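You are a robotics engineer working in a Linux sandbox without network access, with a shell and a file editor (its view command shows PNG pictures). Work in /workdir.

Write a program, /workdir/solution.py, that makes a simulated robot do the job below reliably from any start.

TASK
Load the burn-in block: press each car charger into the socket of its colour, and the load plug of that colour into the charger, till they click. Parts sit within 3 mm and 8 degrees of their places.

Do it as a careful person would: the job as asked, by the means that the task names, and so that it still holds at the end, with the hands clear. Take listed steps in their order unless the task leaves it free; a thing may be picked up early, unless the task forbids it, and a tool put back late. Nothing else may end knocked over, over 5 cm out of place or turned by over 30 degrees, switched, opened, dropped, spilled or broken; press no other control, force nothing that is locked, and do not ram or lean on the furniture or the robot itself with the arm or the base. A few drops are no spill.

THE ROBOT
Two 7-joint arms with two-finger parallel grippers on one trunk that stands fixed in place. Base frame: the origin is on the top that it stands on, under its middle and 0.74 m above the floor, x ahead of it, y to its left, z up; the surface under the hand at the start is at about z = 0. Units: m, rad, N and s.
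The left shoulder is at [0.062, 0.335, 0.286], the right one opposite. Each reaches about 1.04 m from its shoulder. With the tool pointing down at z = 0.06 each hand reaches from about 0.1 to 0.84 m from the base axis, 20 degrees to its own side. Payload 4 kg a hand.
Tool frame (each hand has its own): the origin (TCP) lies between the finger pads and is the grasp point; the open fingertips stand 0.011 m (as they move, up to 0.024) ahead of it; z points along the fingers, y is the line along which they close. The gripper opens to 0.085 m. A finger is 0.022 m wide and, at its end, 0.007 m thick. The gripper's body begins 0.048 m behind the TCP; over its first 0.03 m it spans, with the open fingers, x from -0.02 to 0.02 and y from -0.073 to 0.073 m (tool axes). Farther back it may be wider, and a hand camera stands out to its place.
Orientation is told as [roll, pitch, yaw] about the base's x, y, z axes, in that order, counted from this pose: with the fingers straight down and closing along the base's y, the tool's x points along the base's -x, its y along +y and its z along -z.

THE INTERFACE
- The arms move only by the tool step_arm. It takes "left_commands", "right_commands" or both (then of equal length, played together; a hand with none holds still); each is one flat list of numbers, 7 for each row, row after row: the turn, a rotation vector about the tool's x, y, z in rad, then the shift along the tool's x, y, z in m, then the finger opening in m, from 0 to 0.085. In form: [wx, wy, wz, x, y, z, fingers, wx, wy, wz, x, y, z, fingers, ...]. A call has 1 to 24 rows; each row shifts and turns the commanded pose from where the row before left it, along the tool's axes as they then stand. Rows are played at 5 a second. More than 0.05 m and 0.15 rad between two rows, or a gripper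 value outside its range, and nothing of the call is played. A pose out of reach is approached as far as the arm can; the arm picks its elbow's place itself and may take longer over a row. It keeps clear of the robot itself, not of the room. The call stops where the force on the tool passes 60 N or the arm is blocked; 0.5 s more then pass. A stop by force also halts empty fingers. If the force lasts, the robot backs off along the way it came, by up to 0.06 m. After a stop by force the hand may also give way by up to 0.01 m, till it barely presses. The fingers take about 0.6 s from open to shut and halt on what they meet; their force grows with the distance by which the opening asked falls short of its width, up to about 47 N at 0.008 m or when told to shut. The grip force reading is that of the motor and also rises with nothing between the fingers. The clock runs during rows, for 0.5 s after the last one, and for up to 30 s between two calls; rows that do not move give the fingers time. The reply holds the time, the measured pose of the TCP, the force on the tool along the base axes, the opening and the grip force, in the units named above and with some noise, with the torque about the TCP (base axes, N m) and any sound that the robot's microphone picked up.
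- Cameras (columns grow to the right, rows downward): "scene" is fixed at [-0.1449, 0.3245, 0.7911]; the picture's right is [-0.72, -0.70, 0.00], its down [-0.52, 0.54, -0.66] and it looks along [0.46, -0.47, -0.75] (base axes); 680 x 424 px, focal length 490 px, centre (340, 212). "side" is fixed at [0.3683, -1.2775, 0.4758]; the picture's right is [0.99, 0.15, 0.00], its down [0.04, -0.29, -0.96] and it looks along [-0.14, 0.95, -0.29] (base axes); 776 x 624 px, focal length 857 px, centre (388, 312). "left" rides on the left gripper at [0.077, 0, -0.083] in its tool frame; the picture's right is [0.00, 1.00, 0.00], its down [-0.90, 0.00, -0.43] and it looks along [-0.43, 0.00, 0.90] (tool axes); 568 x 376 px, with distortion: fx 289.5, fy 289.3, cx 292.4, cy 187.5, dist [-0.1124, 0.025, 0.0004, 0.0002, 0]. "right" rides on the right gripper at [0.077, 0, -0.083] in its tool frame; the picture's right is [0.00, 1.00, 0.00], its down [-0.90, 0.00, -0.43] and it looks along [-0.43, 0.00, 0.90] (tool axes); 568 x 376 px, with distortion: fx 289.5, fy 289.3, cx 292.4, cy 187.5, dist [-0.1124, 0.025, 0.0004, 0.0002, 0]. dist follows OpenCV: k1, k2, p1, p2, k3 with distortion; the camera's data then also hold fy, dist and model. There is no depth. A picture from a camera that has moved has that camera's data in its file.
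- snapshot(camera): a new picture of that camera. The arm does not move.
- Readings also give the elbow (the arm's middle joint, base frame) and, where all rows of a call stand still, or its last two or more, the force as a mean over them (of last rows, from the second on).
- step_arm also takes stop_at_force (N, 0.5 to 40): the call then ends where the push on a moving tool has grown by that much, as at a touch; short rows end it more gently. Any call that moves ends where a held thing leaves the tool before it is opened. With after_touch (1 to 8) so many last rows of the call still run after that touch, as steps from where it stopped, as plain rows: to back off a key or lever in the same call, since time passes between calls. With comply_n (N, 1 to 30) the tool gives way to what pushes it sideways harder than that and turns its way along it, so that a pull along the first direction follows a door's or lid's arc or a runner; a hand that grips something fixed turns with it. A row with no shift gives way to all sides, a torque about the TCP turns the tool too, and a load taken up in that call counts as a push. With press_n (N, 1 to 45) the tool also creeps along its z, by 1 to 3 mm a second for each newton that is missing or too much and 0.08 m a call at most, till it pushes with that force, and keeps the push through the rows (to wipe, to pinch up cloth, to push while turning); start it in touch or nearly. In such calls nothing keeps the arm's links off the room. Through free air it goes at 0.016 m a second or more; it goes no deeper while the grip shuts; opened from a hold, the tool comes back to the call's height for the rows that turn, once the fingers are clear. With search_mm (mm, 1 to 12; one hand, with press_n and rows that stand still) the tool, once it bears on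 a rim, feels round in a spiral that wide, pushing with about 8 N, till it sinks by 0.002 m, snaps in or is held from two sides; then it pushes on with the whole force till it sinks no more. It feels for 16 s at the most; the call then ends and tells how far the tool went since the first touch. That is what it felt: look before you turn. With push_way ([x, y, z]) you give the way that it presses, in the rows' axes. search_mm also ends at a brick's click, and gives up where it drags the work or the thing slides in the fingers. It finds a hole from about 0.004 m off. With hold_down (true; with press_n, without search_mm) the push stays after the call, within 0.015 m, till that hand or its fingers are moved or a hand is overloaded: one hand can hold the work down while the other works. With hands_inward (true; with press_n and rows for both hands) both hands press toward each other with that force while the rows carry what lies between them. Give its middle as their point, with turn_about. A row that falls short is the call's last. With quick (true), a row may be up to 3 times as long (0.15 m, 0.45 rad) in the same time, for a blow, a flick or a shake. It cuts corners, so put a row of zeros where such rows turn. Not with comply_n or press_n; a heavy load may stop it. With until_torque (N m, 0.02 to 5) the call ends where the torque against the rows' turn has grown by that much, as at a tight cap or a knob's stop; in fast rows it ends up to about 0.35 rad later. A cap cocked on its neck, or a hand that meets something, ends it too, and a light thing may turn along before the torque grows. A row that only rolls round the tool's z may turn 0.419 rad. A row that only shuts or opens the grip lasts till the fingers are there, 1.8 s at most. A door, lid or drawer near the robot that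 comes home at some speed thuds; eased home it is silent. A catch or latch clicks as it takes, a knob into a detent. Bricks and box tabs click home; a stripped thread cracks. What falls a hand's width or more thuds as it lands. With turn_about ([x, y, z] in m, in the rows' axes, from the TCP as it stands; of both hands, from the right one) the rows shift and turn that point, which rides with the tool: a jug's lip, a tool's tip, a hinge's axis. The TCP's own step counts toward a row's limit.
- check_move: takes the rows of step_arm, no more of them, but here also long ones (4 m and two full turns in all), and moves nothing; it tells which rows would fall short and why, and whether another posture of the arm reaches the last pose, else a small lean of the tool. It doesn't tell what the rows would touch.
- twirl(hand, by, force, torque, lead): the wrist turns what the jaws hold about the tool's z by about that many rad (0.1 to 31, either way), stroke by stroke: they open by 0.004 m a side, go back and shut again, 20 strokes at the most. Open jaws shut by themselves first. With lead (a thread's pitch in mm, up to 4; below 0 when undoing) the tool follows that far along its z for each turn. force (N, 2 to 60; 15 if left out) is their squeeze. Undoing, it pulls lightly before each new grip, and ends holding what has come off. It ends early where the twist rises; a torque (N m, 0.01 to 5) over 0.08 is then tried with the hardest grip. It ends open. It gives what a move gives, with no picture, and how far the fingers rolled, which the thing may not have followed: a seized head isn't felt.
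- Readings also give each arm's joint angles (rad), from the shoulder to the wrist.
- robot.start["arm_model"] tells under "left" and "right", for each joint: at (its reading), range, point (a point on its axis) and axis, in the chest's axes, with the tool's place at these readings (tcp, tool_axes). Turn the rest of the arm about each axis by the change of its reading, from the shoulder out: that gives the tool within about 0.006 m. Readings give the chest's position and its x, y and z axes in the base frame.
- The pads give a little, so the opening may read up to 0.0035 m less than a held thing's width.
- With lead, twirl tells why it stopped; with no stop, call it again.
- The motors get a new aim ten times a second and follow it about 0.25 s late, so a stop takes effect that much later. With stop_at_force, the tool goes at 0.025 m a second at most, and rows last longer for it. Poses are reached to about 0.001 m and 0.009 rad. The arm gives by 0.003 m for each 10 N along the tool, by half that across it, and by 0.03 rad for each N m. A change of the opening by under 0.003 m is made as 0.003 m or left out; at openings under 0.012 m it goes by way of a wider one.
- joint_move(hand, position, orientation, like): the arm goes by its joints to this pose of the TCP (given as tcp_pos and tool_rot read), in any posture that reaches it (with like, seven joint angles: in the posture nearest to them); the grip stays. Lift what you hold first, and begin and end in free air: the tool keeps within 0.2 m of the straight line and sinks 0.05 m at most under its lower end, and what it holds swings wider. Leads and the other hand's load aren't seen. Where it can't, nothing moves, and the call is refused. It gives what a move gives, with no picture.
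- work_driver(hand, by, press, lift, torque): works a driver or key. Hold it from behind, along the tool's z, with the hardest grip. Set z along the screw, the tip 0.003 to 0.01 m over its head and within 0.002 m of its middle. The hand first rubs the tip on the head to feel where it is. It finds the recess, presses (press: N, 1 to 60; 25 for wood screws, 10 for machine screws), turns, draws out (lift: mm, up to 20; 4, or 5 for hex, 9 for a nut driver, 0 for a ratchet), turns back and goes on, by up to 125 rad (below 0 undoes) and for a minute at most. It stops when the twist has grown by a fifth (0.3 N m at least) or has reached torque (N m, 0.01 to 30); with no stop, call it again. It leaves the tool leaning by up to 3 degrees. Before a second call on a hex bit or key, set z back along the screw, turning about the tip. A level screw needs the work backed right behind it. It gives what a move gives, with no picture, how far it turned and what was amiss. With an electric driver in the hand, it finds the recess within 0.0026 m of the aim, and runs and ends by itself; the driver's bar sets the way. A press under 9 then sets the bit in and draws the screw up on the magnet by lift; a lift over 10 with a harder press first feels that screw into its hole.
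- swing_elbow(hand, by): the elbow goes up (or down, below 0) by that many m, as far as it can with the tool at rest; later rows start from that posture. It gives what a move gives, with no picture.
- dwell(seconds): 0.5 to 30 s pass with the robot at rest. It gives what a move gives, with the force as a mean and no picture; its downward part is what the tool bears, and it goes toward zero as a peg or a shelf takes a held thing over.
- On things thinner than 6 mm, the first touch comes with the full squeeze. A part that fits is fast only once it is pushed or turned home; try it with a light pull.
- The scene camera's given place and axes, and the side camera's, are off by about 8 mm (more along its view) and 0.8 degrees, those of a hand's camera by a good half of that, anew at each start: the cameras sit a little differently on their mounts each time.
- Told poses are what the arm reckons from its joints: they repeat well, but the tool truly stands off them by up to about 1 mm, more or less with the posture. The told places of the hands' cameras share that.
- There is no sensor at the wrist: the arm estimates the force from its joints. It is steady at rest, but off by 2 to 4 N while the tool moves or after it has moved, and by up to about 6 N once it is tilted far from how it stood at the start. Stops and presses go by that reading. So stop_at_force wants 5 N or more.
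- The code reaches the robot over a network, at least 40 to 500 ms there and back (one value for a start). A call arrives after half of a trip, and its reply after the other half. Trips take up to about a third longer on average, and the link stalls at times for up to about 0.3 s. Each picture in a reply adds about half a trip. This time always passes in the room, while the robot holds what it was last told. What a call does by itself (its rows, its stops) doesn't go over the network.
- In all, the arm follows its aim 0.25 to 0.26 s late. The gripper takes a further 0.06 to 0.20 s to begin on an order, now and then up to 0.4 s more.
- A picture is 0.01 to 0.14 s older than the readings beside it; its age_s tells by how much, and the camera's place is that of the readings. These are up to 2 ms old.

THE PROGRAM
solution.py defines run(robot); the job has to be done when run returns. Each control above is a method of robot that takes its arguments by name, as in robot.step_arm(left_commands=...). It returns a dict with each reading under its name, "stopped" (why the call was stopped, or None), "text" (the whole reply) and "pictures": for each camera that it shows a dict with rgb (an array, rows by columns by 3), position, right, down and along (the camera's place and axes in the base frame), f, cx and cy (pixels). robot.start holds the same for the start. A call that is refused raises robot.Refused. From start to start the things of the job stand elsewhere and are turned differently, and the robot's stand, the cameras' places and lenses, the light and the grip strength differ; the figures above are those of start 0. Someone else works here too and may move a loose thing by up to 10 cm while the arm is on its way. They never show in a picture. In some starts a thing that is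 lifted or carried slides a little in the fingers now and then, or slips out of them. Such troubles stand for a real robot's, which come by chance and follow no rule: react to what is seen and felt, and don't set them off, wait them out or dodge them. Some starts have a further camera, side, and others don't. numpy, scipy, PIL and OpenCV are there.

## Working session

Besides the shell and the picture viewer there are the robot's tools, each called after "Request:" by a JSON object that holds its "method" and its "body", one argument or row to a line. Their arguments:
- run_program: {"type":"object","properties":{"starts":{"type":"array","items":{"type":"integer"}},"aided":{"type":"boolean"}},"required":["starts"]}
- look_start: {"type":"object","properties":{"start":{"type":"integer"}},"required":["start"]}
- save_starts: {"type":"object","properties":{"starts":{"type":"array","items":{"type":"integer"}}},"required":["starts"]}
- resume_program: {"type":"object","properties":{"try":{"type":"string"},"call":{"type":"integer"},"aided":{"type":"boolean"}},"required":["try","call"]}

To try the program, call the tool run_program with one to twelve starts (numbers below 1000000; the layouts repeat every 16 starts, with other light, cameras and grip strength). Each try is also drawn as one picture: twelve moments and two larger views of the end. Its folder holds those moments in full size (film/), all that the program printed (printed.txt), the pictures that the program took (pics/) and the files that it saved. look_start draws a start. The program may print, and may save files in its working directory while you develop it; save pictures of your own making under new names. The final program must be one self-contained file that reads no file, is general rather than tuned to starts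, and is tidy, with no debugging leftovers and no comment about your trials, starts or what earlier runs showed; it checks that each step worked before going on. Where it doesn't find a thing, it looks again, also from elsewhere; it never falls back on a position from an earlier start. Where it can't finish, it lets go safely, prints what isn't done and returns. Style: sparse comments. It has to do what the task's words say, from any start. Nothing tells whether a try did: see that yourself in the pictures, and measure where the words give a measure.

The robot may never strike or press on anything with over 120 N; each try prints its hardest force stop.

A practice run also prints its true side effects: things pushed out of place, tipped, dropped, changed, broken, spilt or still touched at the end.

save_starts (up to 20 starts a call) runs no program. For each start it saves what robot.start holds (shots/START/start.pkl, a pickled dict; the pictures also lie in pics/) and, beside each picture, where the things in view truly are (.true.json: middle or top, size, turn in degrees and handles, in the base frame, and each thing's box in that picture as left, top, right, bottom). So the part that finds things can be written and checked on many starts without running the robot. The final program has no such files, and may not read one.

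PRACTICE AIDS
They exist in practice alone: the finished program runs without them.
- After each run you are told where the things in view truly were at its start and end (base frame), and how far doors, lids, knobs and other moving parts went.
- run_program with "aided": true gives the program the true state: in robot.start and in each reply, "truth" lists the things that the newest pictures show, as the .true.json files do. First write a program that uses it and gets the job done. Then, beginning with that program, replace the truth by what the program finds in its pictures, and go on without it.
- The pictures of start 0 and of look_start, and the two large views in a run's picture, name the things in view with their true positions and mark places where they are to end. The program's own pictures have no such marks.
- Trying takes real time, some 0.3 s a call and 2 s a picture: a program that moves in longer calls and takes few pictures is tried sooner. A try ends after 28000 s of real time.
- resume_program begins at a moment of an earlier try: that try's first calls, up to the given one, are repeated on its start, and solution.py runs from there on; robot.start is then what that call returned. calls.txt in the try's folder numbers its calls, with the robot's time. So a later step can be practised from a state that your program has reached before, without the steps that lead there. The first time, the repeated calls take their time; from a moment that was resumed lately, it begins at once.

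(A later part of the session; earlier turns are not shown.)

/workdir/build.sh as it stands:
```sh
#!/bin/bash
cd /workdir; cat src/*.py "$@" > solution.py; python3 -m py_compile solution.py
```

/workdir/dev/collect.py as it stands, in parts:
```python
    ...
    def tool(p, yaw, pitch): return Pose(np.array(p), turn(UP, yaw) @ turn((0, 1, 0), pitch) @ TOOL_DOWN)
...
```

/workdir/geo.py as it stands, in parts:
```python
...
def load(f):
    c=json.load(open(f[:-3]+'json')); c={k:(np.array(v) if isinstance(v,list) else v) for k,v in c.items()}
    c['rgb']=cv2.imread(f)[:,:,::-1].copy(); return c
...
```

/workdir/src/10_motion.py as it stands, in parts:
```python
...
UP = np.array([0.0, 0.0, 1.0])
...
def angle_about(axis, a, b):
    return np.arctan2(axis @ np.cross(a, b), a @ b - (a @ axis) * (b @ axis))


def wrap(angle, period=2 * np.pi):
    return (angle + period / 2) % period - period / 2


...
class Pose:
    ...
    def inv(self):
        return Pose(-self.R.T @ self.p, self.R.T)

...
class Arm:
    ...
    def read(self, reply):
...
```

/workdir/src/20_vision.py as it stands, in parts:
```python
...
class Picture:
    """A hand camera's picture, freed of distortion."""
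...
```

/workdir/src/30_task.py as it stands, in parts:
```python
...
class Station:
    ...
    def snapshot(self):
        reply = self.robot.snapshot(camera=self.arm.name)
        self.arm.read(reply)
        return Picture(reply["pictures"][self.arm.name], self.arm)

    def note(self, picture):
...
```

```bash
cd /workdir && cat dev/lib.py dev/plan.py dev/collect.py; ls runs; nproc
```

```text
import glob,pickle,sys,os
src=''.join(open(f).read() for f in sorted(glob.glob('/workdir/src/*.py')))
exec(compile(src,'/workdir/solution.py','exec'))
def log(s): return pickle.load(open(glob.glob(f'/workdir/runs/01[012]_start{s}/log.pkl')[0],'rb'))
def tile(ims,cols,out='/workdir/pics/a.png'):
    h=max(i.shape[0] for i in ims);w=max(i.shape[1] for i in ims)
    W=np.zeros((h*((len(ims)+cols-1)//cols),w*cols,3),np.uint8)
    for k,i in enumerate(ims): W[k//cols*h:k//cols*h+i.shape[0],k%cols*w:k%cols*w+i.shape[1]]=i
    cv2.imwrite(out,W[:,:,::-1])
class FakeArm:
    def __init__(s): s.mount=Pose(np.zeros(3)); s.width=0.085
def pictures(L,arm=None):
    arm=arm or FakeArm(); out=[]
    for l in L:
        d=l['pic']; cam=Pose(np.array(d['position']),frame(d['along'],d['down']))
        arm.pose=cam@Pose(CAMERA_AT,CAMERA_AXES).inv(); arm.width=l['width']
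        out.append(Picture(d,arm))
    return arm,out
def true_block(L):
    for l in L:
        for t in l['truth']:
            if t['name']=='burn-in block': return t
OFF=dict(red=.09,white=.03,blue=-.03,yellow=-.09)
def cal(arm,P):
    obs=[(p,c,o) for p in P[:12] for c,o in rings_in(p).items() if c!='white']
    c0=np.mean([fit_circle(p.on_level(o,RING_Z))[0]-[0,OFF[c]] for p,c,o in obs],0)
    def res(x):
        arm.mount=Pose(np.zeros(3)).nudged(x[:6])
        r=[]
        for p,c,o in obs:
            m=fit_circle(p.on_level(o,RING_Z+x[9]))[0]
            r+=list((m-x[6:8]-OFF[c]*np.array([-np.sin(x[8]),np.cos(x[8])]))/0.0005)
        return np.r_[r,x[:3]/0.004,x[3:6]/0.008,x[9]/0.0015]
    f=least_squares(res,np.r_[np.zeros(6),c0,0,0],loss='soft_l1',x_scale=0.001); res(f.x)
    return Pose(np.r_[f.x[6:8],f.x[9]],turn(UP,f.x[8]))
def setup(s):
    L=log(s); arm,P=pictures(L); block=cal(arm,P)
    peds=[rod((0.062,y,0),(0.062,y,0.33),0.05) for y in (-.335,.335)]
    return L,P,Scenery(block,room_solids(block)+stand_solids()+peds)
def draw(p,items,scale=1):
    im=np.ascontiguousarray(np.uint8(cv2.resize(p.rgb,None,fx=scale,fy=scale,interpolation=cv2.INTER_CUBIC).clip(0,255)))
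    for shape,pose,text in items:
        for pc in shape.pieces:
            h=cv2.convexHull(np.int32(((p.pixels(pose(pc))+.5)*scale-.5)*16))
            cv2.polylines(im,[h],True,(255,0,255),1,cv2.LINE_AA,4)
        if text: cv2.putText(im,text,tuple(np.int32(p.pixels(pose.p)*scale+[10,-20]).tolist()),0,0.45,(255,255,0))
    return im
def wire(p,solids,scale=2):
    im=np.ascontiguousarray(np.uint8(cv2.resize(p.rgb**0.8*3,None,fx=scale,fy=scale,interpolation=cv2.INTER_CUBIC).clip(0,255)))
    for s in solids:
        hx,hy,hz=s.half; r=s.rounding; ring=[]
        for k,(sx,sy) in enumerate(((1,1),(-1,1),(-1,-1),(1,-1))):
            for a in np.linspace(0,np.pi/2,7)+k*np.pi/2: ring.append((sx*(hx-r)+r*np.cos(a),sy*(hy-r)+r*np.sin(a)))
        ring=np.array(ring+ring[:1]); ring=np.vstack([np.linspace(a,b,12) for a,b in zip(ring[:-1],ring[1:])])
        for z,col in ((hz,(255,0,255)),(-hz,(0,255,255))):
            X=s.pose(np.c_[ring,np.full(len(ring),z)]); 
            if z<0: X[:,2]=np.maximum(X[:,2],0.012 if hx<0.1 and abs(X[:,0].mean())>0.15 else 0)
            ok=p.pose.inv()(X)[:,2]>0.03
            if ok.sum()>1: cv2.polylines(im,[np.int32(((p.pixels(X[ok])+.5)*scale-.5)*16)],False,col,1,cv2.LINE_AA,4)
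    return im
exec(open('/workdir/dev/lib.py').read())
import time
class R: pass
def station(s):
    L,P,sc=setup(s)
    r=R(); r.start=pickle.load(open(f'/workdir/shots/{s}/start.pkl','rb'))
    st=Station(r); st.arm.mount=P[0].arm.mount
    st.idle.obstacles=Obstacles(unseen_solids()); p=tool_at((0.12,0.72,0.27),0.5,0)
    st.idle.q=st.idle.posture(p)[1]; st.idle.pose=p
    stand=stand_solids()+[st.arm.pedestal(),st.idle.pedestal()]+st.idle.solids()
    b=st.block=sc.block; st.scenery=sc
    st.sockets={c:b@Pose(np.array([0,y,0]),turn(UP,np.pi/2)) for c,y in OFF.items()}
    st.fixed=fixture_solids(b)+room_solids(b)+stand
    parts=[]
    for i in range(12,28,2):
        c=np.array(L[i]['tag']['centre'])
        S=[x for p in P[i:i+2] for col in COLOURS for x in sightings(p,col,sc) if np.linalg.norm(x.pose.p[:2]-c[:2])<0.025]
        e=max((examine(P[i:i+2],g,sc) for g in best_apart(S,True)),key=lambda x:x.merit); e.truth=L[i]['tag']
        parts.append(e)
    st.leads=parts
    return st,parts
def describe(pl,part):
    g=pl.grip; z=g.tool.R[:,2]
    return f"{'D' if g.direct else 'stage'} cost {pl.cost:.1f} w{g.width*1000:.0f}+{(pl.opening-g.width)*1000:.0f} lean {np.degrees(np.arcsin(-z[2])):.0f} side {np.degrees(np.arcsin(-z[0])):.0f} cam {'up' if (part.pose@g.tool).R[2,0]>0 else 'down'}"
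if __name__=='__main__':
  for s in map(int,sys.argv[1:]):
    st,parts=station(s); print('start',s)
    for part in sorted(parts,key=lambda p:(p.shape is PLUG,COLOURS.index(p.colour))):
        t0=time.time(); st.update(without=part); pl=st.plan_pick(part); t1=time.time()
        txt=describe(pl,part) if pl else 'NONE'
        if pl:
            st.forget(part); st.update()
            if not pl.grip.direct:
                st.arm.q=pl.joints; st.arm.pose=(part.pose@pl.grip.tool).shifted(HOVER*UP)
                try: laid,tool,q=st.plan_lay(part.shape,part.colour,pl.grip); txt+=f" -> {np.round(st.block.inv()(laid.pose.p)[:2],2)} {np.round(laid.pose.R[:2,2],1)}"
                except Setback as e: txt+=' NOLAY'
            st.seated[part.shape,part.colour]=st.sockets[part.colour].shifted(HOME_Z[part.shape]*UP)
        ok=part.shape.name in part.truth['name'] and part.flat==(part.truth['tilt'] in (84,85,90)) and part.sure
        print(f"  {part.colour[0]}{part.shape.name[0]} {'' if ok else '?? flat=%d sure=%d tilt %d'%(part.flat,part.sure,part.truth['tilt'])} m{part.merit:.2f} {txt} [{t1-t0:.1f} {time.time()-t1:.1f}s]")


def things(robot, reply):
    t = reply['truth']
    return t if isinstance(t, list) else t['things']

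def views(arm, target, dist, seen):
    out = []
    for yaw, pitch, roll in itertools.product(np.arange(12) * np.pi / 6, (0.45, 0.15, -0.15, 0.75), (0, 0.4, -0.4)):
        R = turn(UP, yaw) @ turn((0, 1, 0), pitch) @ turn((1, 0, 0), roll) @ TOOL_DOWN
        cam = arm.camera_pose(Pose(np.zeros(3), R))
        for side in (0, 0.45, -0.45):
            ray = cam.R @ unit([side, -0.15, 1])
            if ray[2] > -0.75 or any(ray @ s > 0.9 for s in seen): continue
            pose = Pose(target - ray * dist - cam.p, R)
            c = 1.5 * (1 + ray[2]) + 0.3 * abs(side) + 0.5 * np.linalg.norm(Rotation.from_matrix(R @ arm.pose.R.T).as_rotvec())
            out.append((c, pose, ray))
    out.sort(key=lambda o: o[0])
    good = []
    for c, pose, ray in out:
        if arm.hand_gap(pose) < 0.02: continue
        if arm.obstacles.gap(target - np.outer(np.linspace(0.03, dist, 20), ray)) < 0.008: continue
        q = arm.posture(pose)
        if q: good.append((c + 0.4 * q[0], pose, ray, q[1]))
        if len(good) >= 6: break
    return min(good, key=lambda o: o[0], default=None)

def run(robot):
    import pickle, json
    a, b = Arm(robot, 'right'), Arm(robot, 'left')
    T = {}
    def note(r):
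        for t in things(robot, r): T[t['name'], tuple(np.round(t['centre'][:2], 2))] = t
    note(robot.start); note(robot.snapshot(camera='scene'))
    lf = [t for t in T.values() if t['name'] == 'blue-sealed box'][0]['centre']
    block = Pose(np.array([lf[0] - 0.079, lf[1] - 0.465, 0]))
    base = fixture_solids(block) + room_solids(block) + stand_solids() + [a.pedestal(), b.pedestal()]
    for arm in (a, b):
        arm.slide(Pose(np.array([min(arm.pose.p[0], 0.42), arm.pose.p[1], 0.26]), TOOL_DOWN), step=0.04)
    b.obstacles = Obstacles(base + a.solids())
    b.go(Pose(np.array([0.12, 0.72, 0.27]), turn(UP, 0.5) @ TOOL_DOWN))
    a.obstacles = Obstacles(base + b.solids())
    log = []
    def snap(tag):
        r = robot.snapshot(camera='right'); note(r)
        log.append(dict(tag=tag, pic=r['pictures']['right'], truth=things(robot, r), q=a.q, block=block.p, width=a.width))
    def tool(p, yaw, pitch): return Pose(np.array(p), turn(UP, yaw) @ turn((0, 1, 0), pitch) @ TOOL_DOWN)
    for p in ((0.40, -0.40, 0.27), (0.38, -0.2, 0.27), (0.38, 0.05, 0.27)):
        try: a.go(tool(p, np.pi, 0)); snap('survey')
        except Setback as e: print('survey', p, e)
    for p, yaw, pitch in (((0.03, 0.2, 0.2), np.pi, -0.1), ((0.02, 0, 0.2), np.pi, -0.2), ((0.08, -0.22, 0.2), np.pi, -0.1), ((0.08, 0.0, 0.14), np.pi, 0.1),
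                          ((0.03, -0.2, 0.2), 0, 0.5), ((0.02, 0, 0.2), 0, 0.5), ((0.0, 0.22, 0.2), 0, 0.5), ((0.05, 0, 0.14), np.pi/2, 0.3), ((0.05, 0, 0.14), -np.pi/2, 0.3)):
        try: a.go(tool(block(p), yaw, pitch)); snap('survey')
        except Setback as e: print('survey', p, e)
    parts = []
    for t in T.values():
        if t['name'] in ('car charger', 'load plug') and not any(np.linalg.norm(np.subtract(t['centre'], u['centre'])) < 0.02 for u in parts): parts.append(t)
    for t in sorted(parts, key=lambda t: t['centre'][1]):
        seen = []
        for k in range(2):
            v = views(a, np.array(t['centre']), 0.19, seen)
            if v is None: print('no view', t['centre']); break
            try: a.travel(v[1], v[3])
            except Setback as e: print('view', t['centre'], e); break
            seen.append(v[2]); snap(t)
    pickle.dump(log, open('log.pkl', 'wb'))
    print(len(parts), len(log))
002_start0
003_start0
004_start0
005_start0
006_start0
007_start0
008_start0
009_start0
010_start0
011_start1
011_start2
011_start3
011_start4
011_start5
011_start6
011_start7
011_start8
012_start10
012_start11
012_start12
012_start13
012_start14
012_start15
012_start9
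2
```

View /workdir/start0/pics/000_scene.png

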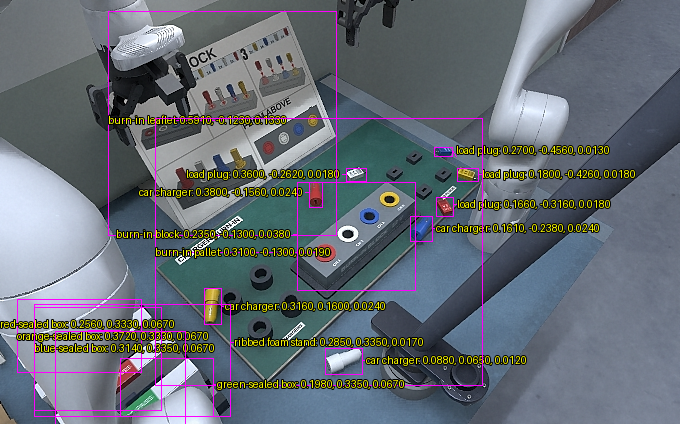

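```bash
cd /workdir && cat > dev/trace.py <<'EOF'


# ---- dev only
import pickle, time, traceback
LOG = []
class Proxy:
    def __init__(s, robot):
        s._r = robot; s.start = robot.start; s.Refused = robot.Refused; s.n = 0; s.truth = robot.start.get('truth'); s.time = 0
    def __getattr__(s, name):
        def call(**kw):
            r = getattr(s._r, name)(**kw); s.n += 1; s.time = r.get('time', s.time)
            if r.get('truth') is not None: s.truth = r['truth']
            LOG.append(dict(n=s.n, call=name, args=kw, reply={k: v for k, v in r.items() if k != 'arm_model'}))
            if r.get('stopped') and not kw.get('stop_at_force'): print(f'[{s.n}] STOP', name, r['stopped'][:150])
            if r.get('heard') and 'snap' not in str(r['heard']): print(f'[{s.n}] heard', r['heard'])
            return r
        return call
def true_part(st, p, name=None):
    T = [t for t in (st.robot.truth or []) if t['name'] in ('car charger', 'load plug') and (name is None or name in t['name'])]
    t = min(T, key=lambda t: np.linalg.norm(np.array(t['centre']) - p), default=None)
    return t if t and np.linalg.norm(np.array(t['centre']) - p) < 0.04 else None
def mm(v): return '(' + ','.join(f'{1000*x:.1f}' for x in np.ravel(v)) + ')'
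VERBOSE = 1
def trace(tag, st, data):
    r, arm = st.robot, st.arm
    LOG.append(dict(n=r.n, tag=tag, pose=(arm.pose.p, arm.pose.R), aim=(arm.aim.p, arm.aim.R), force=arm.force, width=arm.width,
                    mount=(arm.mount.p, arm.mount.R), block=st.block and (st.block.p, st.block.R),
                    held=st.held and (st.held[0].name, st.held[1], st.held[2].tool.p, st.held[2].tool.R, st.held[2].width)))
    if not VERBOSE: return
    head = f'[{r.n} t{r.time:.0f}] {tag}'
    if tag == 'prepared': print(head, mm(st.block.p), len(st.leads))
    elif tag in ('hover', 'above', 'dropped') and st.held:
        pose = arm.pose @ st.held[2].tool.inv(); t = true_part(st, pose.p, st.held[0].name)
        print(head, st.held[1], st.held[0].name, f'w{arm.width*1000:.1f}', t and ('err ' + mm(np.array(t['centre']) - pose.p) + f" tilt {t['tilt']} yaw {t['yaw']}"))
    elif tag == 'press': CURVE.append(f'{(arm.pose.p[2]-data)*1000:.1f}:{arm.force[2]:.0f}')
    elif tag == 'pressed': print(head, data, ' '.join(CURVE), 'side', np.round(arm.force[:2])); CURVE.clear()
    elif tag == 'slot':
        slot, score, top = data
        print(head, f'{score:.2f}', mm((slot.p - top)[:2]), f'{np.degrees(wrap(angle_about(UP, st.block.R[:, 1], slot.R[:, 0]), np.pi)):.1f}deg')
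    elif tag != 'turned': print(head, data if data is not None else '')
CURVE = []
_run = run
def run(robot):
    p = Proxy(robot)
    try: _run(p)
    except Exception: print(traceback.format_exc()[-900:])
    print(f'end n={p.n} t={p.time:.0f}')
    pickle.dump(dict(start={k: v for k, v in robot.start.items() if k != 'pictures'}, log=LOG), open('log.pkl', 'wb'))
EOF
./build.sh dev/trace.py && echo ok
```

```text
ok
```

Request:
{"method": "run_program", "body": {
  "starts": [0],
  "aided": true
}}

```text
start 0: the program ran to its end; ended at 26 s after 6 calls; force stops 0; side effects: none; picture: runs/013_start0/film.png
truly, at the start (base frame, m): car charger middle [0.38, -0.156, 0.024], turned 23.0 degrees; load plug middle [0.166, -0.316, 0.018], turned -118.0 degrees; car charger middle [0.088, 0.065, 0.012], turned -26.0 degrees; load plug middle [0.36, -0.262, 0.018], turned 161.0 degrees; car charger middle [0.161, -0.238, 0.024], turned -142.0 degrees; load plug middle [0.27, -0.456, 0.013], turned -26.0 degrees; car charger middle [0.316, 0.16, 0.024], turned -170.0 degrees; load plug middle [0.18, -0.426, 0.018], turned 106.0 degrees; burn-in leaflet middle [0.591, -0.123, 0.133], turned -91.0 degrees; orange-sealed box middle [0.372, 0.333, 0.067], turned -90.0 degrees; burn-in block middle [0.235, -0.13, 0.038], turned -90.0 degrees; blue-sealed box middle [0.314, 0.335, 0.067], turned -90.0 degrees; burn-in pallet middle [0.31, -0.13, 0.019], turned -90.0 degrees; red-sealed box middle [0.256, 0.333, 0.067], turned -90.0 degrees; ribbed foam stand middle [0.285, 0.335, 0.017], turned -90.0 degrees; green-sealed box middle [0.198, 0.335, 0.067], turned -90.0 degrees
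truly, at the end (base frame, m): car charger middle [0.38, -0.156, 0.024], turned 23.0 degrees; load plug middle [0.166, -0.316, 0.018], turned -118.0 degrees; car charger middle [0.088, 0.065, 0.012], turned -26.0 degrees; load plug middle [0.36, -0.262, 0.018], turned 161.0 degrees; car charger middle [0.161, -0.238, 0.024], turned -142.0 degrees; load plug middle [0.27, -0.456, 0.013], turned -26.0 degrees; car charger middle [0.316, 0.16, 0.024], turned -170.0 degrees; load plug middle [0.18, -0.426, 0.018], turned 106.0 degrees; export carton left bottom flap middle [0.2, 0.765, 0.008], turned to 0.0 degrees (shut 90.0, open 0.0); burn-in pallet middle [0.31, -0.13, 0.019], turned -90.0 degrees; burn-in block middle [0.235, -0.13, 0.038], turned -90.0 degrees; burn-in leaflet middle [0.591, -0.123, 0.133], turned -91.0 degrees; export carton back bottom flap middle [0.196, 0.585, 0.011], turned to 0.0 degrees (shut 90.0, open 0.0); export carton left wall middle [0.31, 0.765, 0.008], turned to 2.0 degrees (shut 90.0, open 0.0); export carton back wall middle [0.31, 0.585, 0.011], turned to 178.0 degrees (shut 90.0, open 0.0); export carton right wall middle [0.31, 0.555, 0.004], turned to 2.0 degrees (shut 90.0, open 0.0)
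truly, parts that move: export carton right top flap turns from 90 (shut) to 0 (open) degrees: -0 at the start, -0 to -0 on the way, -0 at the end; export carton back top flap turns from 90 (shut) to 0 (open) degrees: 0 at the start, 0 to 0 on the way, 0 at the end; export carton right wall turns from 90 (shut) to 0 (open) degrees: 2 at the start, 2 to 2 on the way, 2 at the end; export carton back wall turns from 90 (shut) to 0 (open) degrees: 178 at the start, 178 to 178 on the way, 178 at the end; export carton left bottom flap turns from 90 (shut) to 0 (open) degrees: 0 at the start, 0 to 0 on the way, 0 at the end; export carton back bottom flap turns from 90 (shut) to 0 (open) degrees: 0 at the start, 0 to 0 on the way, 0 at the end; export carton left wall turns from 90 (shut) to 0 (open) degrees: 2 at the start, 2 to 2 on the way, 2 at the end
eback (most recent call last):
  File "solution.py", line 1441, in run
    try: _run(p)
         ~~~~^^^
  File "solution.py", line 1383, in run
    station.prepare()
    ~~~~~~~~~~~~~~~^^
  File "solution.py", line 988, in prepare
    for picture in self.lookouts(SWEEP, Pose(np.zeros(3))):
                   ~~~~~~~~~~~~~^^^^^^^^^^^^^^^^^^^^^^^^^^
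  File "solution.py", line 974, in lookouts
    yield self.snapshot()
          ~~~~~~~~~~~~~^^
  File "solution.py", line 947, in snapshot
    self.arm.read(reply)
    ~~~~~~~~~~~~~^^^^^^^
  File "solution.py", line 274, in read
    self.pose = Pose(value("tcp_pos"), Rotation.from_euler("xyz", value("tool_rot")).as_matrix() @ TOOL_DOWN)
                     ~~~~~^^^^^^^^^^^
  File "solution.py", line 272, in value
    return np.array(reply[f"{self.name}_{key}"], float)
                    ~~~~~^^^^^^^^^^^^^^^^^^^^^^
KeyError: 'right_tcp_pos'

end n=6 t=26
```

```bash
cd /workdir && cat runs/013_start0/calls.txt && python3 -c "
import pickle
d=pickle.load(open('runs/013_start0/log.pkl','rb'))
for l in d['log']:
    print(l.get('call'), list(l['reply'].keys()), l['reply'].get('text','')[:400])
"
```

```text
1 1.2 s step_arm
2 2.2 s step_arm
3 9.7 s joint_move
4 17.1 s joint_move
5 25.5 s joint_move
6 25.6 s snapshot
step_arm ['stopped', 'text', 'time', 'left_tcp_pos', 'left_tool_rot', 'left_force', 'left_torque', 'left_grip_width', 'left_grip_force', 'left_joint angles', 'left_elbow', 'right_tcp_pos', 'right_tool_rot', 'right_force', 'right_torque', 'right_grip_width', 'right_grip_force', 'right_joint angles', 'right_elbow', "right joints allow a turn about the tool's z of", 'chest position', 'chest axes', 'truth', 'pictures'] time: 1.2
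left_tcp_pos: [0.4512, 0.0901, 0.3113]
left_tool_rot: [0.0, -0.002, 0.0]
left_force: [0.0, 0.0, 0.0]
left_torque: [0.0, 0.01, -0.01]
left_grip_width: 0.0853
left_grip_force: 0.0
left_joint angles: [0.305, 0.391, -0.367, 1.384, 0.14, 1.391, 2.47]
left_elbow: [0.213, 0.2879, 0.6761]
right_tcp_pos: [0.3588, -0.2863, 0.2598]
right_tool_rot: [0.0, 0.002, 0.0]
right_force: [0.0, -1.2, 0.2]
rig
step_arm ['stopped', 'text', 'time', 'left_tcp_pos', 'left_tool_rot', 'left_force', 'left_torque', 'left_grip_width', 'left_grip_force', 'left_joint angles', 'left_elbow', 'right_tcp_pos', 'right_tool_rot', 'right_force', 'right_torque', 'right_grip_width', 'right_grip_force', 'right_joint angles', 'right_elbow', "left joints allow a turn about the tool's z of", 'chest position', 'chest axes', 'truth', 'pictures'] time: 2.2
left_tcp_pos: [0.4196, 0.09, 0.2599]
left_tool_rot: [0.002, -0.002, 0.0]
left_force: [1.7, 0.8, -1.1]
left_torque: [-0.02, 0.05, 0.16]
left_grip_width: 0.0853
left_grip_force: 0.1
left_joint angles: [0.316, 0.365, -0.379, 1.593, 0.145, 1.21, 2.417]
left_elbow: [0.2033, 0.289, 0.6801]
right_tcp_pos: [0.3588, -0.2865, 0.2603]
right_tool_rot: [0.0, 0.0, 0.0]
right_force: [-0.1, -1.2, -0.2]

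joint_move ['stopped', 'text', 'time', 'left_tcp_pos', 'left_tool_rot', 'left_force', 'left_torque', 'left_grip_width', 'left_grip_force', 'left_joint angles', 'left_elbow', 'right_tcp_pos', 'right_tool_rot', 'right_force', 'right_torque', 'right_grip_width', 'right_grip_force', 'right_joint angles', 'right_elbow', 'chest position', 'chest axes', 'truth', 'pictures'] time: 9.7
left_tcp_pos: [0.4378, 0.4974, 0.2632]
left_tool_rot: [-0.011, -0.012, -2.897]
left_force: [0.8, -0.2, -0.8]
left_torque: [0.07, -0.04, 0.11]
left_grip_width: 0.0853
left_grip_force: 0.1
left_joint angles: [-0.531, 0.305, -0.159, 1.642, 0.063, 1.206, 0.112]
left_elbow: [0.1659, 0.3981, 0.6869]
right_tcp_pos: [0.3588, -0.2865, 0.2603]
right_tool_rot: [0.0, 0.0, 0.0]
right_force: [-0.1, -1
joint_move ['stopped', 'text', 'time', 'left_tcp_pos', 'left_tool_rot', 'left_force', 'left_torque', 'left_grip_width', 'left_grip_force', 'left_joint angles', 'left_elbow', 'right_tcp_pos', 'right_tool_rot', 'right_force', 'right_torque', 'right_grip_width', 'right_grip_force', 'right_joint angles', 'right_elbow', 'chest position', 'chest axes', 'truth', 'pictures'] time: 17.1
left_tcp_pos: [0.1192, 0.7198, 0.2696]
left_tool_rot: [-0.002, 0.0, 0.495]
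left_force: [0.7, 1.3, -1.5]
left_torque: [-0.19, 0.04, 0.15]
left_grip_width: 0.0853
left_grip_force: 0.0
left_joint angles: [-1.368, 0.243, 0.07, 1.702, -0.019, 1.199, -2.194]
left_elbow: [0.0751, 0.4311, 0.6943]
right_tcp_pos: [0.3588, -0.2866, 0.2603]
right_tool_rot: [0.0, 0.0, 0.0]
right_force: [0.0, -1.1, -
joint_move ['stopped', 'text', 'time', 'left_tcp_pos', 'left_tool_rot', 'left_force', 'left_torque', 'left_grip_width', 'left_grip_force', 'left_joint angles', 'left_elbow', 'right_tcp_pos', 'right_tool_rot', 'right_force', 'right_torque', 'right_grip_width', 'right_grip_force', 'right_joint angles', 'right_elbow', 'chest position', 'chest axes', 'truth', 'pictures'] time: 25.5
left_tcp_pos: [0.1194, 0.7198, 0.2695]
left_tool_rot: [-0.002, 0.0, 0.495]
left_force: [0.7, 1.3, -1.5]
left_torque: [-0.19, 0.03, 0.14]
left_grip_width: 0.0853
left_grip_force: 0.1
left_joint angles: [-1.368, 0.244, 0.07, 1.702, -0.019, 1.199, -2.194]
left_elbow: [0.0751, 0.4311, 0.6943]
right_tcp_pos: [0.38, -0.1998, 0.27]
right_tool_rot: [0.001, -0.002, 3.142]
right_force: [-1.2, -1.
snapshot ['stopped', 'text', 'taken', 'truth', 'pictures'] taken
```

```bash
cd /workdir && python3 - <<'EOF'
p='src/30_task.py'; s=open(p).read()
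s=s.replace('''        reply = self.robot.snapshot(camera=self.arm.name)
        self.arm.read(reply)
        return Picture(reply["pictures"][self.arm.name], self.arm)
''','''        return Picture(self.robot.snapshot(camera=self.arm.name)["pictures"][self.arm.name], self.arm)
''')
open(p,'w').write(s)
EOF
./build.sh dev/trace.py && echo ok
```

```text
ok
```

Request:
{"method": "run_program", "body": {
  "starts": [0],
  "aided": true
}}

```text
start 0: the program ran to its end; ended at 1037 s after 507 calls; force stops 0; side effects: none; picture: runs/014_start0/film.png
truly, at the start (base frame, m): car charger middle [0.38, -0.156, 0.024], turned 23.0 degrees; load plug middle [0.166, -0.316, 0.018], turned -118.0 degrees; car charger middle [0.088, 0.065, 0.012], turned -26.0 degrees; load plug middle [0.36, -0.262, 0.018], turned 161.0 degrees; car charger middle [0.161, -0.238, 0.024], turned -142.0 degrees; load plug middle [0.27, -0.456, 0.013], turned -26.0 degrees; car charger middle [0.316, 0.16, 0.024], turned -170.0 degrees; load plug middle [0.18, -0.426, 0.018], turned 106.0 degrees; burn-in leaflet middle [0.591, -0.123, 0.133], turned -91.0 degrees; orange-sealed box middle [0.372, 0.333, 0.067], turned -90.0 degrees; burn-in block middle [0.235, -0.13, 0.038], turned -90.0 degrees; blue-sealed box middle [0.314, 0.335, 0.067], turned -90.0 degrees; burn-in pallet middle [0.31, -0.13, 0.019], turned -90.0 degrees; red-sealed box middle [0.256, 0.333, 0.067], turned -90.0 degrees; ribbed foam stand middle [0.285, 0.335, 0.017], turned -90.0 degrees; green-sealed box middle [0.198, 0.335, 0.067], turned -90.0 degrees
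truly, at the end (base frame, m): car charger middle [0.235, -0.04, 0.057], turned 90.0 degrees; load plug middle [0.166, -0.316, 0.018], turned -118.0 degrees; car charger middle [0.235, -0.1, 0.057], turned 91.0 degrees; load plug middle [0.36, -0.262, 0.018], turned 161.0 degrees; car charger middle [0.235, -0.16, 0.055], turned 89.0 degrees; load plug middle [0.36, -0.131, 0.018], turned 0.0 degrees; car charger middle [0.235, -0.22, 0.057], turned 90.0 degrees; load plug middle [0.18, -0.426, 0.018], turned 106.0 degrees; burn-in pallet middle [0.31, -0.13, 0.019], turned -90.0 degrees; burn-in block middle [0.235, -0.13, 0.038], turned -90.0 degrees; burn-in leaflet middle [0.591, -0.123, 0.133], turned -91.0 degrees; export carton left bottom flap middle [0.2, 0.765, 0.008], turned to 0.0 degrees (shut 90.0, open 0.0); export carton back bottom flap middle [0.196, 0.585, 0.011], turned to 0.0 degrees (shut 90.0, open 0.0); rework pallet middle [0.3, -0.12, -0.185], turned -90.0 degrees; export carton left wall middle [0.31, 0.765, 0.008], turned to 2.0 degrees (shut 90.0, open 0.0); scrap tray middle [0.33, -0.33, -0.168], turned -90.0 degrees
truly, parts that move: export carton right top flap turns from 90 (shut) to 0 (open) degrees: -0 at the start, -0 to -0 on the way, -0 at the end; export carton back top flap turns from 90 (shut) to 0 (open) degrees: 0 at the start, 0 to 0 on the way, 0 at the end; export carton right wall turns from 90 (shut) to 0 (open) degrees: 2 at the start, 2 to 2 on the way, 2 at the end; export carton back wall turns from 90 (shut) to 0 (open) degrees: 178 at the start, 178 to 178 on the way, 178 at the end; export carton left bottom flap turns from 90 (shut) to 0 (open) degrees: 0 at the start, 0 to 0 on the way, 0 at the end; export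 carton back bottom flap turns from 90 (shut) to 0 (open) degrees: 0 at the start, 0 to 0 on the way, 0 at the end; export carton left wall turns from 90 (shut) to 0 (open) degrees: 2 at the start, 2 to 2 on the way, 2 at the end; export carton right bottom flap turns from 90 (shut) to 0 (open) degrees: -0 at the start, -0 to -0 on the way, -0 at the end
1.1deg
red charger: it did not click home
[78 t173] hover white charger w25.5 err (-5.0,0.2,0.8) tilt 15 yaw 38.0
[80 t176] dropped white charger w25.5 err (-5.9,0.3,1.0) tilt 15 yaw 38.0
white charger: it did not enter its socket
[99 t223] hover blue charger w26.0 err (-0.3,0.2,-1.2) tilt 1 yaw 20.0
[101 t226] dropped blue charger w26.0 err (-0.6,0.9,-0.3) tilt 1 yaw 20.0
blue charger: it did not enter its socket
[148 t334] hover yellow charger w25.5 err (-0.7,0.5,0.7) tilt 0 yaw 55.0
[150 t338] dropped yellow charger w25.5 err (-0.3,0.1,0.4) tilt 0 yaw 55.0
[156 t346] slot 0.88 (-3.8,0.5) -34.6deg
[158 t353] slot 0.88 (0.0,-2.3) -35.6deg
[175 t377] pressed False 15.8:6 12.2:7 9.0:9 8.2:15 7.6:22 6.9:28 0.4:18 -2.3:17 -5.6:18 side [-1. -2.]
[181 t384] slot 0.90 (-0.8,0.3) -1.1deg
yellow charger: it did not click home
[183 t386] slot 0.81 (5.0,0.0) 1.4deg
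[185 t391] slot 0.95 (-0.5,4.0) 0.4deg
red charger: it is not in its socket
[197 t414] hover white charger w26.0 err (-0.3,-0.5,-0.2) tilt 1 yaw 40.0
[199 t417] dropped white charger w26.0 err (0.1,0.3,-1.1) tilt 1 yaw 40.0
[205 t426] slot 0.86 (-3.0,0.8) -50.1deg
[224 t449] pressed False 15.8:8 12.8:7 9.8:8 8.8:15 8.0:20 6.8:27 2.4:20 -1.0:20 -4.2:19 side [ 1. -5.]
[230 t456] slot 0.88 (-0.5,0.0) -1.6deg
white charger: it did not click home
blue charger: a move was refused: it found no way there; nothing moved
[251 t492] slot 0.92 (2.3,-4.5) -0.1deg
[253 t496] slot 0.95 (3.3,3.8) 1.4deg
yellow charger: it is not in its socket
red charger: it was not found
[282 t572] slot 0.97 (4.8,-0.8) -1.1deg
[284 t575] slot 0.98 (-2.8,-2.5) 1.4deg
white charger: it is not in its socket
[294 t598] hover blue charger w26.0 err (-1.0,-0.1,0.7) tilt 1 yaw 80.0
[296 t602] dropped blue charger w26.0 err (-0.2,-0.1,0.4) tilt 1 yaw 80.0
[302 t610] slot 0.89 (-4.0,1.8) -10.6deg
[304 t614] slot 0.97 (0.5,-0.8) -9.6deg
[322 t636] pressed True 15.0:5 12.7:8 10.7:9 9.8:15 8.9:21 8.0:28 2.7:20 -0.5:21 -3.3:21 -6.0:22 side [ 2. -5.]
[328 t643] slot 0.94 (-0.5,0.5) -1.6deg
yellow charger: it was not found
blue plug: a move was refused: it found no way there; nothing moved
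red charger: it was not found
white charger: it was not found
yellow charger: it was not found
blue plug: a move was refused: it found no way there; nothing moved
Not done: the red charger.
Not done: the white charger.
Not done: the yellow charger.
Not done: the red plug.
Not done: the white plug.
Not done: the blue plug.
Not done: the yellow plug.
end n=504 t=1037
```

```bash
cd /workdir && head -30 runs/014_start0/printed.txt; cat > dev/show.py <<'EOF'
import pickle,sys,glob,numpy as np
d=pickle.load(open(glob.glob(f'/workdir/runs/{sys.argv[1]}*/log.pkl')[0],'rb'))
a,b=int(sys.argv[2]),int(sys.argv[3])
for l in d['log']:
    if a<=l['n']<=b and 'call' in l:
        r=l['reply']
        if l['call']=='snapshot': print(l['n'],'snapshot'); continue
        cm=l['args'].get('right_commands'); s=''
        if cm: c=np.reshape(cm,(-1,7)); s=f"{len(c)}r d{np.round(c[:,3:6].sum(0)*1000,1)} f{c[-1,6]*1000:.0f}"
        opt={k:v for k,v in l['args'].items() if k not in('right_commands','position','orientation','like','hand')}
        print(l['n'],f"{r['time']:.1f}",l['call'][:5],s,opt or '',np.round(np.array(r['right_tcp_pos'])*1000,1),r['right_force'],f"w{r['right_grip_width']*1000:.1f}",r.get('heard') or '',(r['stopped'] or '')[:110])
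        if len(sys.argv)>4 and r.get('truth'):
            p=np.array(r['right_tcp_pos'])
            for t in r['truth']:
                if t['name'] in('car charger','load plug') and np.linalg.norm(p-t['centre'])<0.06: print('      ',t['name'],np.round(np.array(t['centre'])*1000,1),'tilt',t['tilt'],'yaw',t['yaw'])
EOF
python3 dev/show.py 014 20 102 t
```

```text
[22 t63] prepared (234.2,-129.3,0.3) 22
[34 t103] hover red charger w25.5 err (-0.1,0.5,-1.4) tilt 1 yaw 11.0
[36 t106] dropped red charger w25.5 err (0.4,0.4,-1.0) tilt 1 yaw 11.0
[42 t115] slot 0.92 (-4.0,-0.3) -81.1deg
[44 t118] slot 0.97 (0.8,-2.8) -79.1deg
[61 t140] pressed False 14.9:7 11.9:6 9.1:7 8.2:13 7.3:17 3.4:17 0.9:15 -2.0:15 -5.2:15 side [-0. -6.]
[67 t148] slot 0.90 (-1.5,-1.0) -1.1deg
red charger: it did not click home
[78 t173] hover white charger w25.5 err (-5.0,0.2,0.8) tilt 15 yaw 38.0
[80 t176] dropped white charger w25.5 err (-5.9,0.3,1.0) tilt 15 yaw 38.0
white charger: it did not enter its socket
[99 t223] hover blue charger w26.0 err (-0.3,0.2,-1.2) tilt 1 yaw 20.0
[101 t226] dropped blue charger w26.0 err (-0.6,0.9,-0.3) tilt 1 yaw 20.0
blue charger: it did not enter its socket
[148 t334] hover yellow charger w25.5 err (-0.7,0.5,0.7) tilt 0 yaw 55.0
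[150 t338] dropped yellow charger w25.5 err (-0.3,0.1,0.4) tilt 0 yaw 55.0
[156 t346] slot 0.88 (-3.8,0.5) -34.6deg
[158 t353] slot 0.88 (0.0,-2.3) -35.6deg
[175 t377] pressed False 15.8:6 12.2:7 9.0:9 8.2:15 7.6:22 6.9:28 0.4:18 -2.3:17 -5.6:18 side [-1. -2.]
[181 t384] slot 0.90 (-0.8,0.3) -1.1deg
yellow charger: it did not click home
[183 t386] slot 0.81 (5.0,0.0) 1.4deg
[185 t391] slot 0.95 (-0.5,4.0) 0.4deg
red charger: it is not in its socket
[197 t414] hover white charger w26.0 err (-0.3,-0.5,-0.2) tilt 1 yaw 40.0
[199 t417] dropped white charger w26.0 err (0.1,0.3,-1.1) tilt 1 yaw 40.0
[205 t426] slot 0.86 (-3.0,0.8) -50.1deg
[224 t449] pressed False 15.8:8 12.8:7 9.8:8 8.8:15 8.0:20 6.8:27 2.4:20 -1.0:20 -4.2:19 side [ 1. -5.]
[230 t456] slot 0.88 (-0.5,0.0) -1.6deg
white charger: it did not click home
20 snapshot
21 63.2 joint   [227.5  89.5 199.7] [-0.1, -1.1, -0.2] w85.3  
22 snapshot
23 68.0 joint   [ 438.  -118.7   90.7] [0.6, -1.0, -0.7] w85.3  
24 snapshot
25 84.1 joint   [ 359.6 -137.   110.4] [1.4, -1.8, -1.4] w85.3  
26 snapshot
27 85.8 step_ 3r d[0. 0. 0.] f42  [ 359.6 -137.2  111. ] [1.1, -1.3, -1.6] w42.0  
28 88.0 step_ 3r d[-26.1  -0.4  30.3] f42 {'stop_at_force': 25} [ 359.2 -136.9   70.7] [0.0, -1.5, 0.5] w42.0  
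       car charger [ 380. -156.   24.] tilt 85 yaw 23.0
29 89.8 step_ 6r d[-19.3  -0.   23. ] f42 {'stop_at_force': 10} [ 359.5 -137.1   40.7] [0.0, -0.9, 1.1] w42.0  
       car charger [ 380. -156.   24.] tilt 85 yaw 23.0
30 91.4 step_ 3r d[0. 0. 0.] f0  [ 359.  -137.1   41. ] [0.2, -1.5, 1.6] w25.5  
       car charger [ 381. -157.   24.] tilt 85 yaw 24.0
31 93.0 step_ 5r d[ 45.    0.  -53.6] f0  [ 359.1 -136.2  110.8] [-0.8, -2.8, 0.6] w25.5  
       car charger [ 381. -156.   94.] tilt 85 yaw 24.0
32 94.4 joint   [ 359.5 -136.2  161.1] [0.9, -1.6, -0.4] w25.5  
       car charger [ 381. -156.  144.] tilt 85 yaw 24.0
33 101.8 joint   [248.1 -39.  218.7] [0.3, -2.1, 0.5] w25.5  
       car charger [234. -39. 188.] tilt 1 yaw 11.0
34 102.9 joint   [248.3 -39.6 169.2] [0.1, -0.4, 0.0] w25.5  
       car charger [234. -39. 138.] tilt 1 yaw 11.0
35 103.9 step_ 2r d[19.8  0.  19.8] f0  [248.  -39.  141.4] [0.9, -1.8, -0.5] w25.5  
       car charger [233. -39. 110.] tilt 1 yaw 11.0
36 106.4 step_ 9r d[29.7  0.  29.7] f0 {'stop_at_force': 8} [248.6 -40.2 106.9] [2.3, -1.9, -5.3] w25.5  stopped in row 9 (right hand): the force on the tool changed by as much as was asked; the commanded pose now l
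       car charger [235. -40.  76.] tilt 1 yaw 11.0
37 107.4 step_ 2r d[0. 0. 0.] f0  [248.7 -39.9 107.5] [2.9, -2.6, -4.3] w25.5  
       car charger [235. -40.  76.] tilt 1 yaw 11.0
38 109.2 step_ 3r d[0. 0. 0.] f38  [248.5 -39.8 107.5] [0.6, -0.6, 0.1] w37.5  
       car charger [234. -40.  76.] tilt 1 yaw 11.0
39 110.8 step_ 5r d[-49.2   0.5 -49.8] f38  [248.8 -39.8 178.7] [-0.4, 0.5, 0.8] w37.5  
40 112.5 step_ 3r d[0. 0. 0.] f85  [248.8 -39.8 178.7] [-0.3, 0.5, 0.6] w85.3  
41 115.0 joint   [212.8 -39.9 168.5] [0.3, -1.5, 0.3] w85.3  
42 snapshot
43 117.8 joint   [162.5 -49.7 154.9] [0.6, -1.4, 0.6] w85.3  
44 snapshot
45 120.6 joint   [234.3 -39.6 148.1] [-0.8, -1.5, 0.0] w85.3  
46 122.2 step_ 3r d[0. 0. 0.] f40  [234.3 -39.6 148. ] [-0.3, -1.1, -0.4] w39.5  
47 123.2 step_ 1r d[ 0.  0. 10.] f40 {'stop_at_force': 25} [234.3 -39.2 138.3] [0.5, -0.3, 0.9] w39.5  
48 125.0 step_ 6r d[ 0.  0. 30.] f40 {'stop_at_force': 10} [234.5 -39.1 108.2] [-0.2, -0.8, 1.2] w39.5  
       car charger [234. -40.  76.] tilt 1 yaw 11.0
49 126.4 step_ 3r d[0. 0. 0.] f0  [234.5 -39.3 108.1] [-0.2, -0.5, 1.1] w25.5  
       car charger [235. -40.  76.] tilt 1 yaw 11.0
50 128.0 step_ 5r d[ 0.  0. -2.] f0  [234.1 -39.6 109.9] [0.6, -1.1, 0.2] w25.5  
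       car charger [235. -40.  78.] tilt 1 yaw 38.0
51 129.6 step_ 5r d[0. 0. 0.] f0  [233.8 -40.3 110.4] [1.0, -3.8, -0.4] w25.5  
       car charger [235. -40.  79.] tilt 1 yaw 64.0
52 131.2 step_ 5r d[0. 0. 0.] f0  [234.3 -40.7 110.4] [1.5, -2.8, 0.6] w25.5  
       car charger [235. -40.  79.] tilt 1 yaw 90.0
53 132.2 step_ 2r d[0. 0. 3.] f0  [234.5 -40.5 108.9] [0.1, -4.1, 6.6] w25.5  
       car charger [235. -40.  77.] tilt 1 yaw 90.0
54 133.2 step_ 2r d[0. 0. 3.] f0  [234.4 -40.5 105.9] [0.1, -5.5, 6.5] w25.5  
       car charger [235. -40.  75.] tilt 1 yaw 90.0
55 134.2 step_ 2r d[0. 0. 3.] f0  [234.4 -40.4 103.1] [0.1, -4.4, 6.8] w25.5  
       car charger [235. -40.  72.] tilt 1 yaw 90.0
56 135.2 step_ 2r d[0. 0. 3.] f0  [234.5 -40.4 102.2] [-0.7, -5.9, 12.6] w25.5  
       car charger [235. -40.  71.] tilt 1 yaw 90.0
57 136.2 step_ 2r d[0. 0. 3.] f0  [234.3 -40.4 101.3] [-0.2, -5.8, 16.9] w25.5  
       car charger [235. -40.  70.] tilt 1 yaw 90.0
58 137.2 step_ 2r d[0. 0. 3.] f0  [234.4 -40.1  97.4] [-0.9, -7.3, 16.6] w25.5  
       car charger [235. -40.  66.] tilt 0 yaw 90.0
59 138.2 step_ 2r d[0. 0. 3.] f0  [234.5 -39.9  94.9] [-0.5, -7.4, 15.3] w25.5  
       car charger [235. -40.  63.] tilt 0 yaw 90.0
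60 139.2 step_ 2r d[0. 0. 3.] f0  [234.2 -40.1  92. ] [0.1, -5.7, 15.3] w25.5  
       car charger [235. -40.  60.] tilt 1 yaw 90.0
61 140.2 step_ 2r d[0. 0. 3.] f0  [234.2 -39.9  88.8] [-0.2, -6.0, 15.4] w25.5  
       car charger [235. -40.  57.] tilt 1 yaw 90.0
62 141.2 step_ 2r d[-0.2  0.6 -5.8] f0  [234.3 -40.   88.7] [0.1, -2.0, 0.5] w25.5  
       car charger [235. -40.  57.] tilt 1 yaw 90.0
63 142.8 step_ 3r d[0. 0. 0.] f38  [234.3 -40.   88.7] [-0.3, -1.1, 0.3] w37.5  
       car charger [235. -40.  57.] tilt 1 yaw 90.0
64 144.4 step_ 5r d[  0.1   0.5 -70. ] f38  [234.7 -40.  158.8] [0.1, -1.1, -0.5] w37.5  
65 146.1 step_ 3r d[0. 0. 0.] f85  [233.9 -40.5 158.9] [0.9, -1.4, -0.3] w85.3  
66 147.9 joint   [215.7 -50.5 154. ] [0.2, -1.2, 0.5] w85.3  
67 snapshot
68 150.3 joint   [ 82.3  57.3 107.7] [0.5, -0.6, 0.0] w85.3  
69 snapshot
70 153.5 joint   [ 95.6  89.9 100.1] [-0.8, -1.3, 0.4] w85.3  
71 snapshot
72 155.2 step_ 3r d[0. 0. 0.] f42  [95.4 89.6 99.8] [-0.7, -1.4, 0.4] w42.0  
73 157.4 step_ 3r d[20.3  0.1 34.4] f42 {'stop_at_force': 25} [95.7 89.1 59.4] [0.6, -2.5, 1.5] w42.0  
       car charger [88. 65. 12.] tilt 85 yaw -26.0
74 159.2 step_ 6r d[15.5 -0.  25.7] f42 {'stop_at_force': 10} [95.8 89.7 29.3] [0.4, -1.1, 0.7] w42.0  
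       car charger [88. 65. 12.] tilt 85 yaw -26.0
75 160.2 step_ 2r d[-0.7  0.2 -0. ] f42  [95.7 89.2 30.3] [0.9, -1.4, 0.5] w42.0  
       car charger [88. 65. 12.] tilt 85 yaw -26.0
76 161.8 step_ 3r d[0. 0. 0.] f0  [95.7 89.2 30.2] [0.7, -1.4, 0.6] w26.0  
       car charger [87. 65. 12.] tilt 85 yaw -25.0
77 163.4 step_ 5r d[-36.1   0.  -60. ] f0  [ 95.5  88.3 100.2] [1.5, -1.3, 0.1] w26.0  
       car charger [87. 64. 82.] tilt 85 yaw -25.0
78 173.2 joint   [249.6 -99.1 166.9] [0.1, -0.1, 0.6] w25.5  
       car charger [229. -99. 140.] tilt 15 yaw 38.0
79 174.2 step_ 2r d[-22.7   0.   16.5] f0  [249.8 -99.  138.6] [-0.2, -1.3, 1.1] w25.5  
       car charger [229. -99. 112.] tilt 15 yaw 38.0
80 176.1 step_ 9r d[-34.    0.   24.7] f0 {'stop_at_force': 8} [249.6 -99.3 118.6] [0.1, -2.5, 3.3] w25.5  stopped in row 6 (right hand): the force on the tool changed by as much as was asked; the commanded pose now l
       car charger [228. -99.  92.] tilt 15 yaw 38.0
81 177.5 step_ 4r d[ 48.7   0.  -35. ] f0  [249.9 -98.8 179.2] [0.9, -2.4, 0.2] w25.5  
       car charger [229. -99. 152.] tilt 14 yaw 38.0
82 179.3 joint   [250.  -98.3 229.7] [1.3, -2.0, 1.0] w25.5  
       car charger [229. -98. 203.] tilt 14 yaw 38.0
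83 186.3 joint   [371.3 -16.2 113.3] [-0.6, -1.0, 0.4] w25.5  
       car charger [392. -28.  90.] tilt 71 yaw 37.0
84 188.5 step_ 3r d[20.6  0.  34.3] f0 {'stop_at_force': 25} [371.4 -16.2  73.1] [-0.8, -1.8, 1.6] w25.5  
       car charger [393. -28.  50.] tilt 71 yaw 37.0
85 190.5 step_ 6r d[15.5  0.  25.7] f0 {'stop_at_force': 6} [371.7 -16.1  50.7] [-0.9, -1.3, 1.3] w25.5  stopped in row 6 (right hand): the force on the tool changed by as much as was asked; the commanded pose now l
       car charger [393. -28.  28.] tilt 73 yaw 39.0
86 191.5 step_ 2r d[0. 0. 0.] f0  [371.7 -15.9  51. ] [-0.8, -1.3, 1.3] w25.5  
       car charger [393. -28.  29.] tilt 73 yaw 39.0
87 192.9 step_ 3r d[0. 0. 0.] f38  [371.1 -16.3  51.1] [-1.4, -1.0, 1.8] w37.5  
       car charger [390. -26.  24.] tilt 85 yaw 54.0
88 194.5 step_ 5r d[-36.3  -0.1 -59.9] f38  [371.5 -15.7 121.8] [0.6, -1.1, -0.1] w37.5  
89 196.2 step_ 3r d[0. 0. 0.] f85  [371.7 -15.7 121.4] [0.5, -1.1, -0.3] w85.3  
90 198.5 joint   [ 216.  -224.1  123.9] [-0.2, -0.2, -0.2] w85.3  
91 snapshot
92 203.9 joint   [ 151.  -213.6  111. ] [0.7, -0.4, 0.6] w85.3  
93 snapshot
94 206.1 step_ 3r d[0. 0. 0.] f42  [ 151.  -213.4  111.1] [0.7, -0.3, 0.7] w42.0  
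95 208.2 step_ 3r d[-19.5  13.8  32.1] f42 {'stop_at_force': 25} [ 150.8 -213.    70.5] [0.2, -1.2, 1.1] w42.0  
       car charger [ 161. -238.   24.] tilt 85 yaw -142.0
96 210.0 step_ 6r d[-14.4  10.2  24.2] f42 {'stop_at_force': 10} [ 150.3 -212.4   41.2] [0.3, -1.3, 1.6] w42.0  
       car charger [ 161. -238.   24.] tilt 85 yaw -142.0
97 211.6 step_ 3r d[0. 0. 0.] f0  [ 150.3 -212.5   41.2] [0.4, -1.3, 1.6] w26.0  
       car charger [ 161. -239.   24.] tilt 86 yaw -145.0
98 213.2 step_ 5r d[ 33.6 -23.9 -56.6] f0  [ 150.3 -212.6  111.6] [0.2, -2.8, 0.2] w26.0  
       car charger [ 161. -239.   94.] tilt 86 yaw -145.0
99 223.0 joint   [ 249.6 -156.5  167.1] [0.5, -1.4, 0.9] w26.0  
       car charger [ 234. -159.  138.] tilt 1 yaw 20.0
100 224.0 step_ 2r d[22.7  0.  16.5] f0  [ 249.  -156.8  139.1] [-0.4, -1.4, 1.3] w26.0  
       car charger [ 233. -159.  110.] tilt 1 yaw 20.0
101 226.2 step_ 9r d[34.   0.  24.7] f0 {'stop_at_force': 8} [ 249.9 -157.2  112.2] [1.3, -2.6, 1.6] w26.0  stopped in row 8 (right hand): the force on the tool changed by as much as was asked; the commanded pose now l
       car charger [ 234. -159.   84.] tilt 1 yaw 20.0
102 227.6 step_ 4r d[-48.5  -0.  -35.3] f0  [ 249.8 -156.6  171.6] [-0.5, -1.7, -0.2] w26.0  
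       car charger [ 234. -159.  143.] tilt 1 yaw 20.0
```

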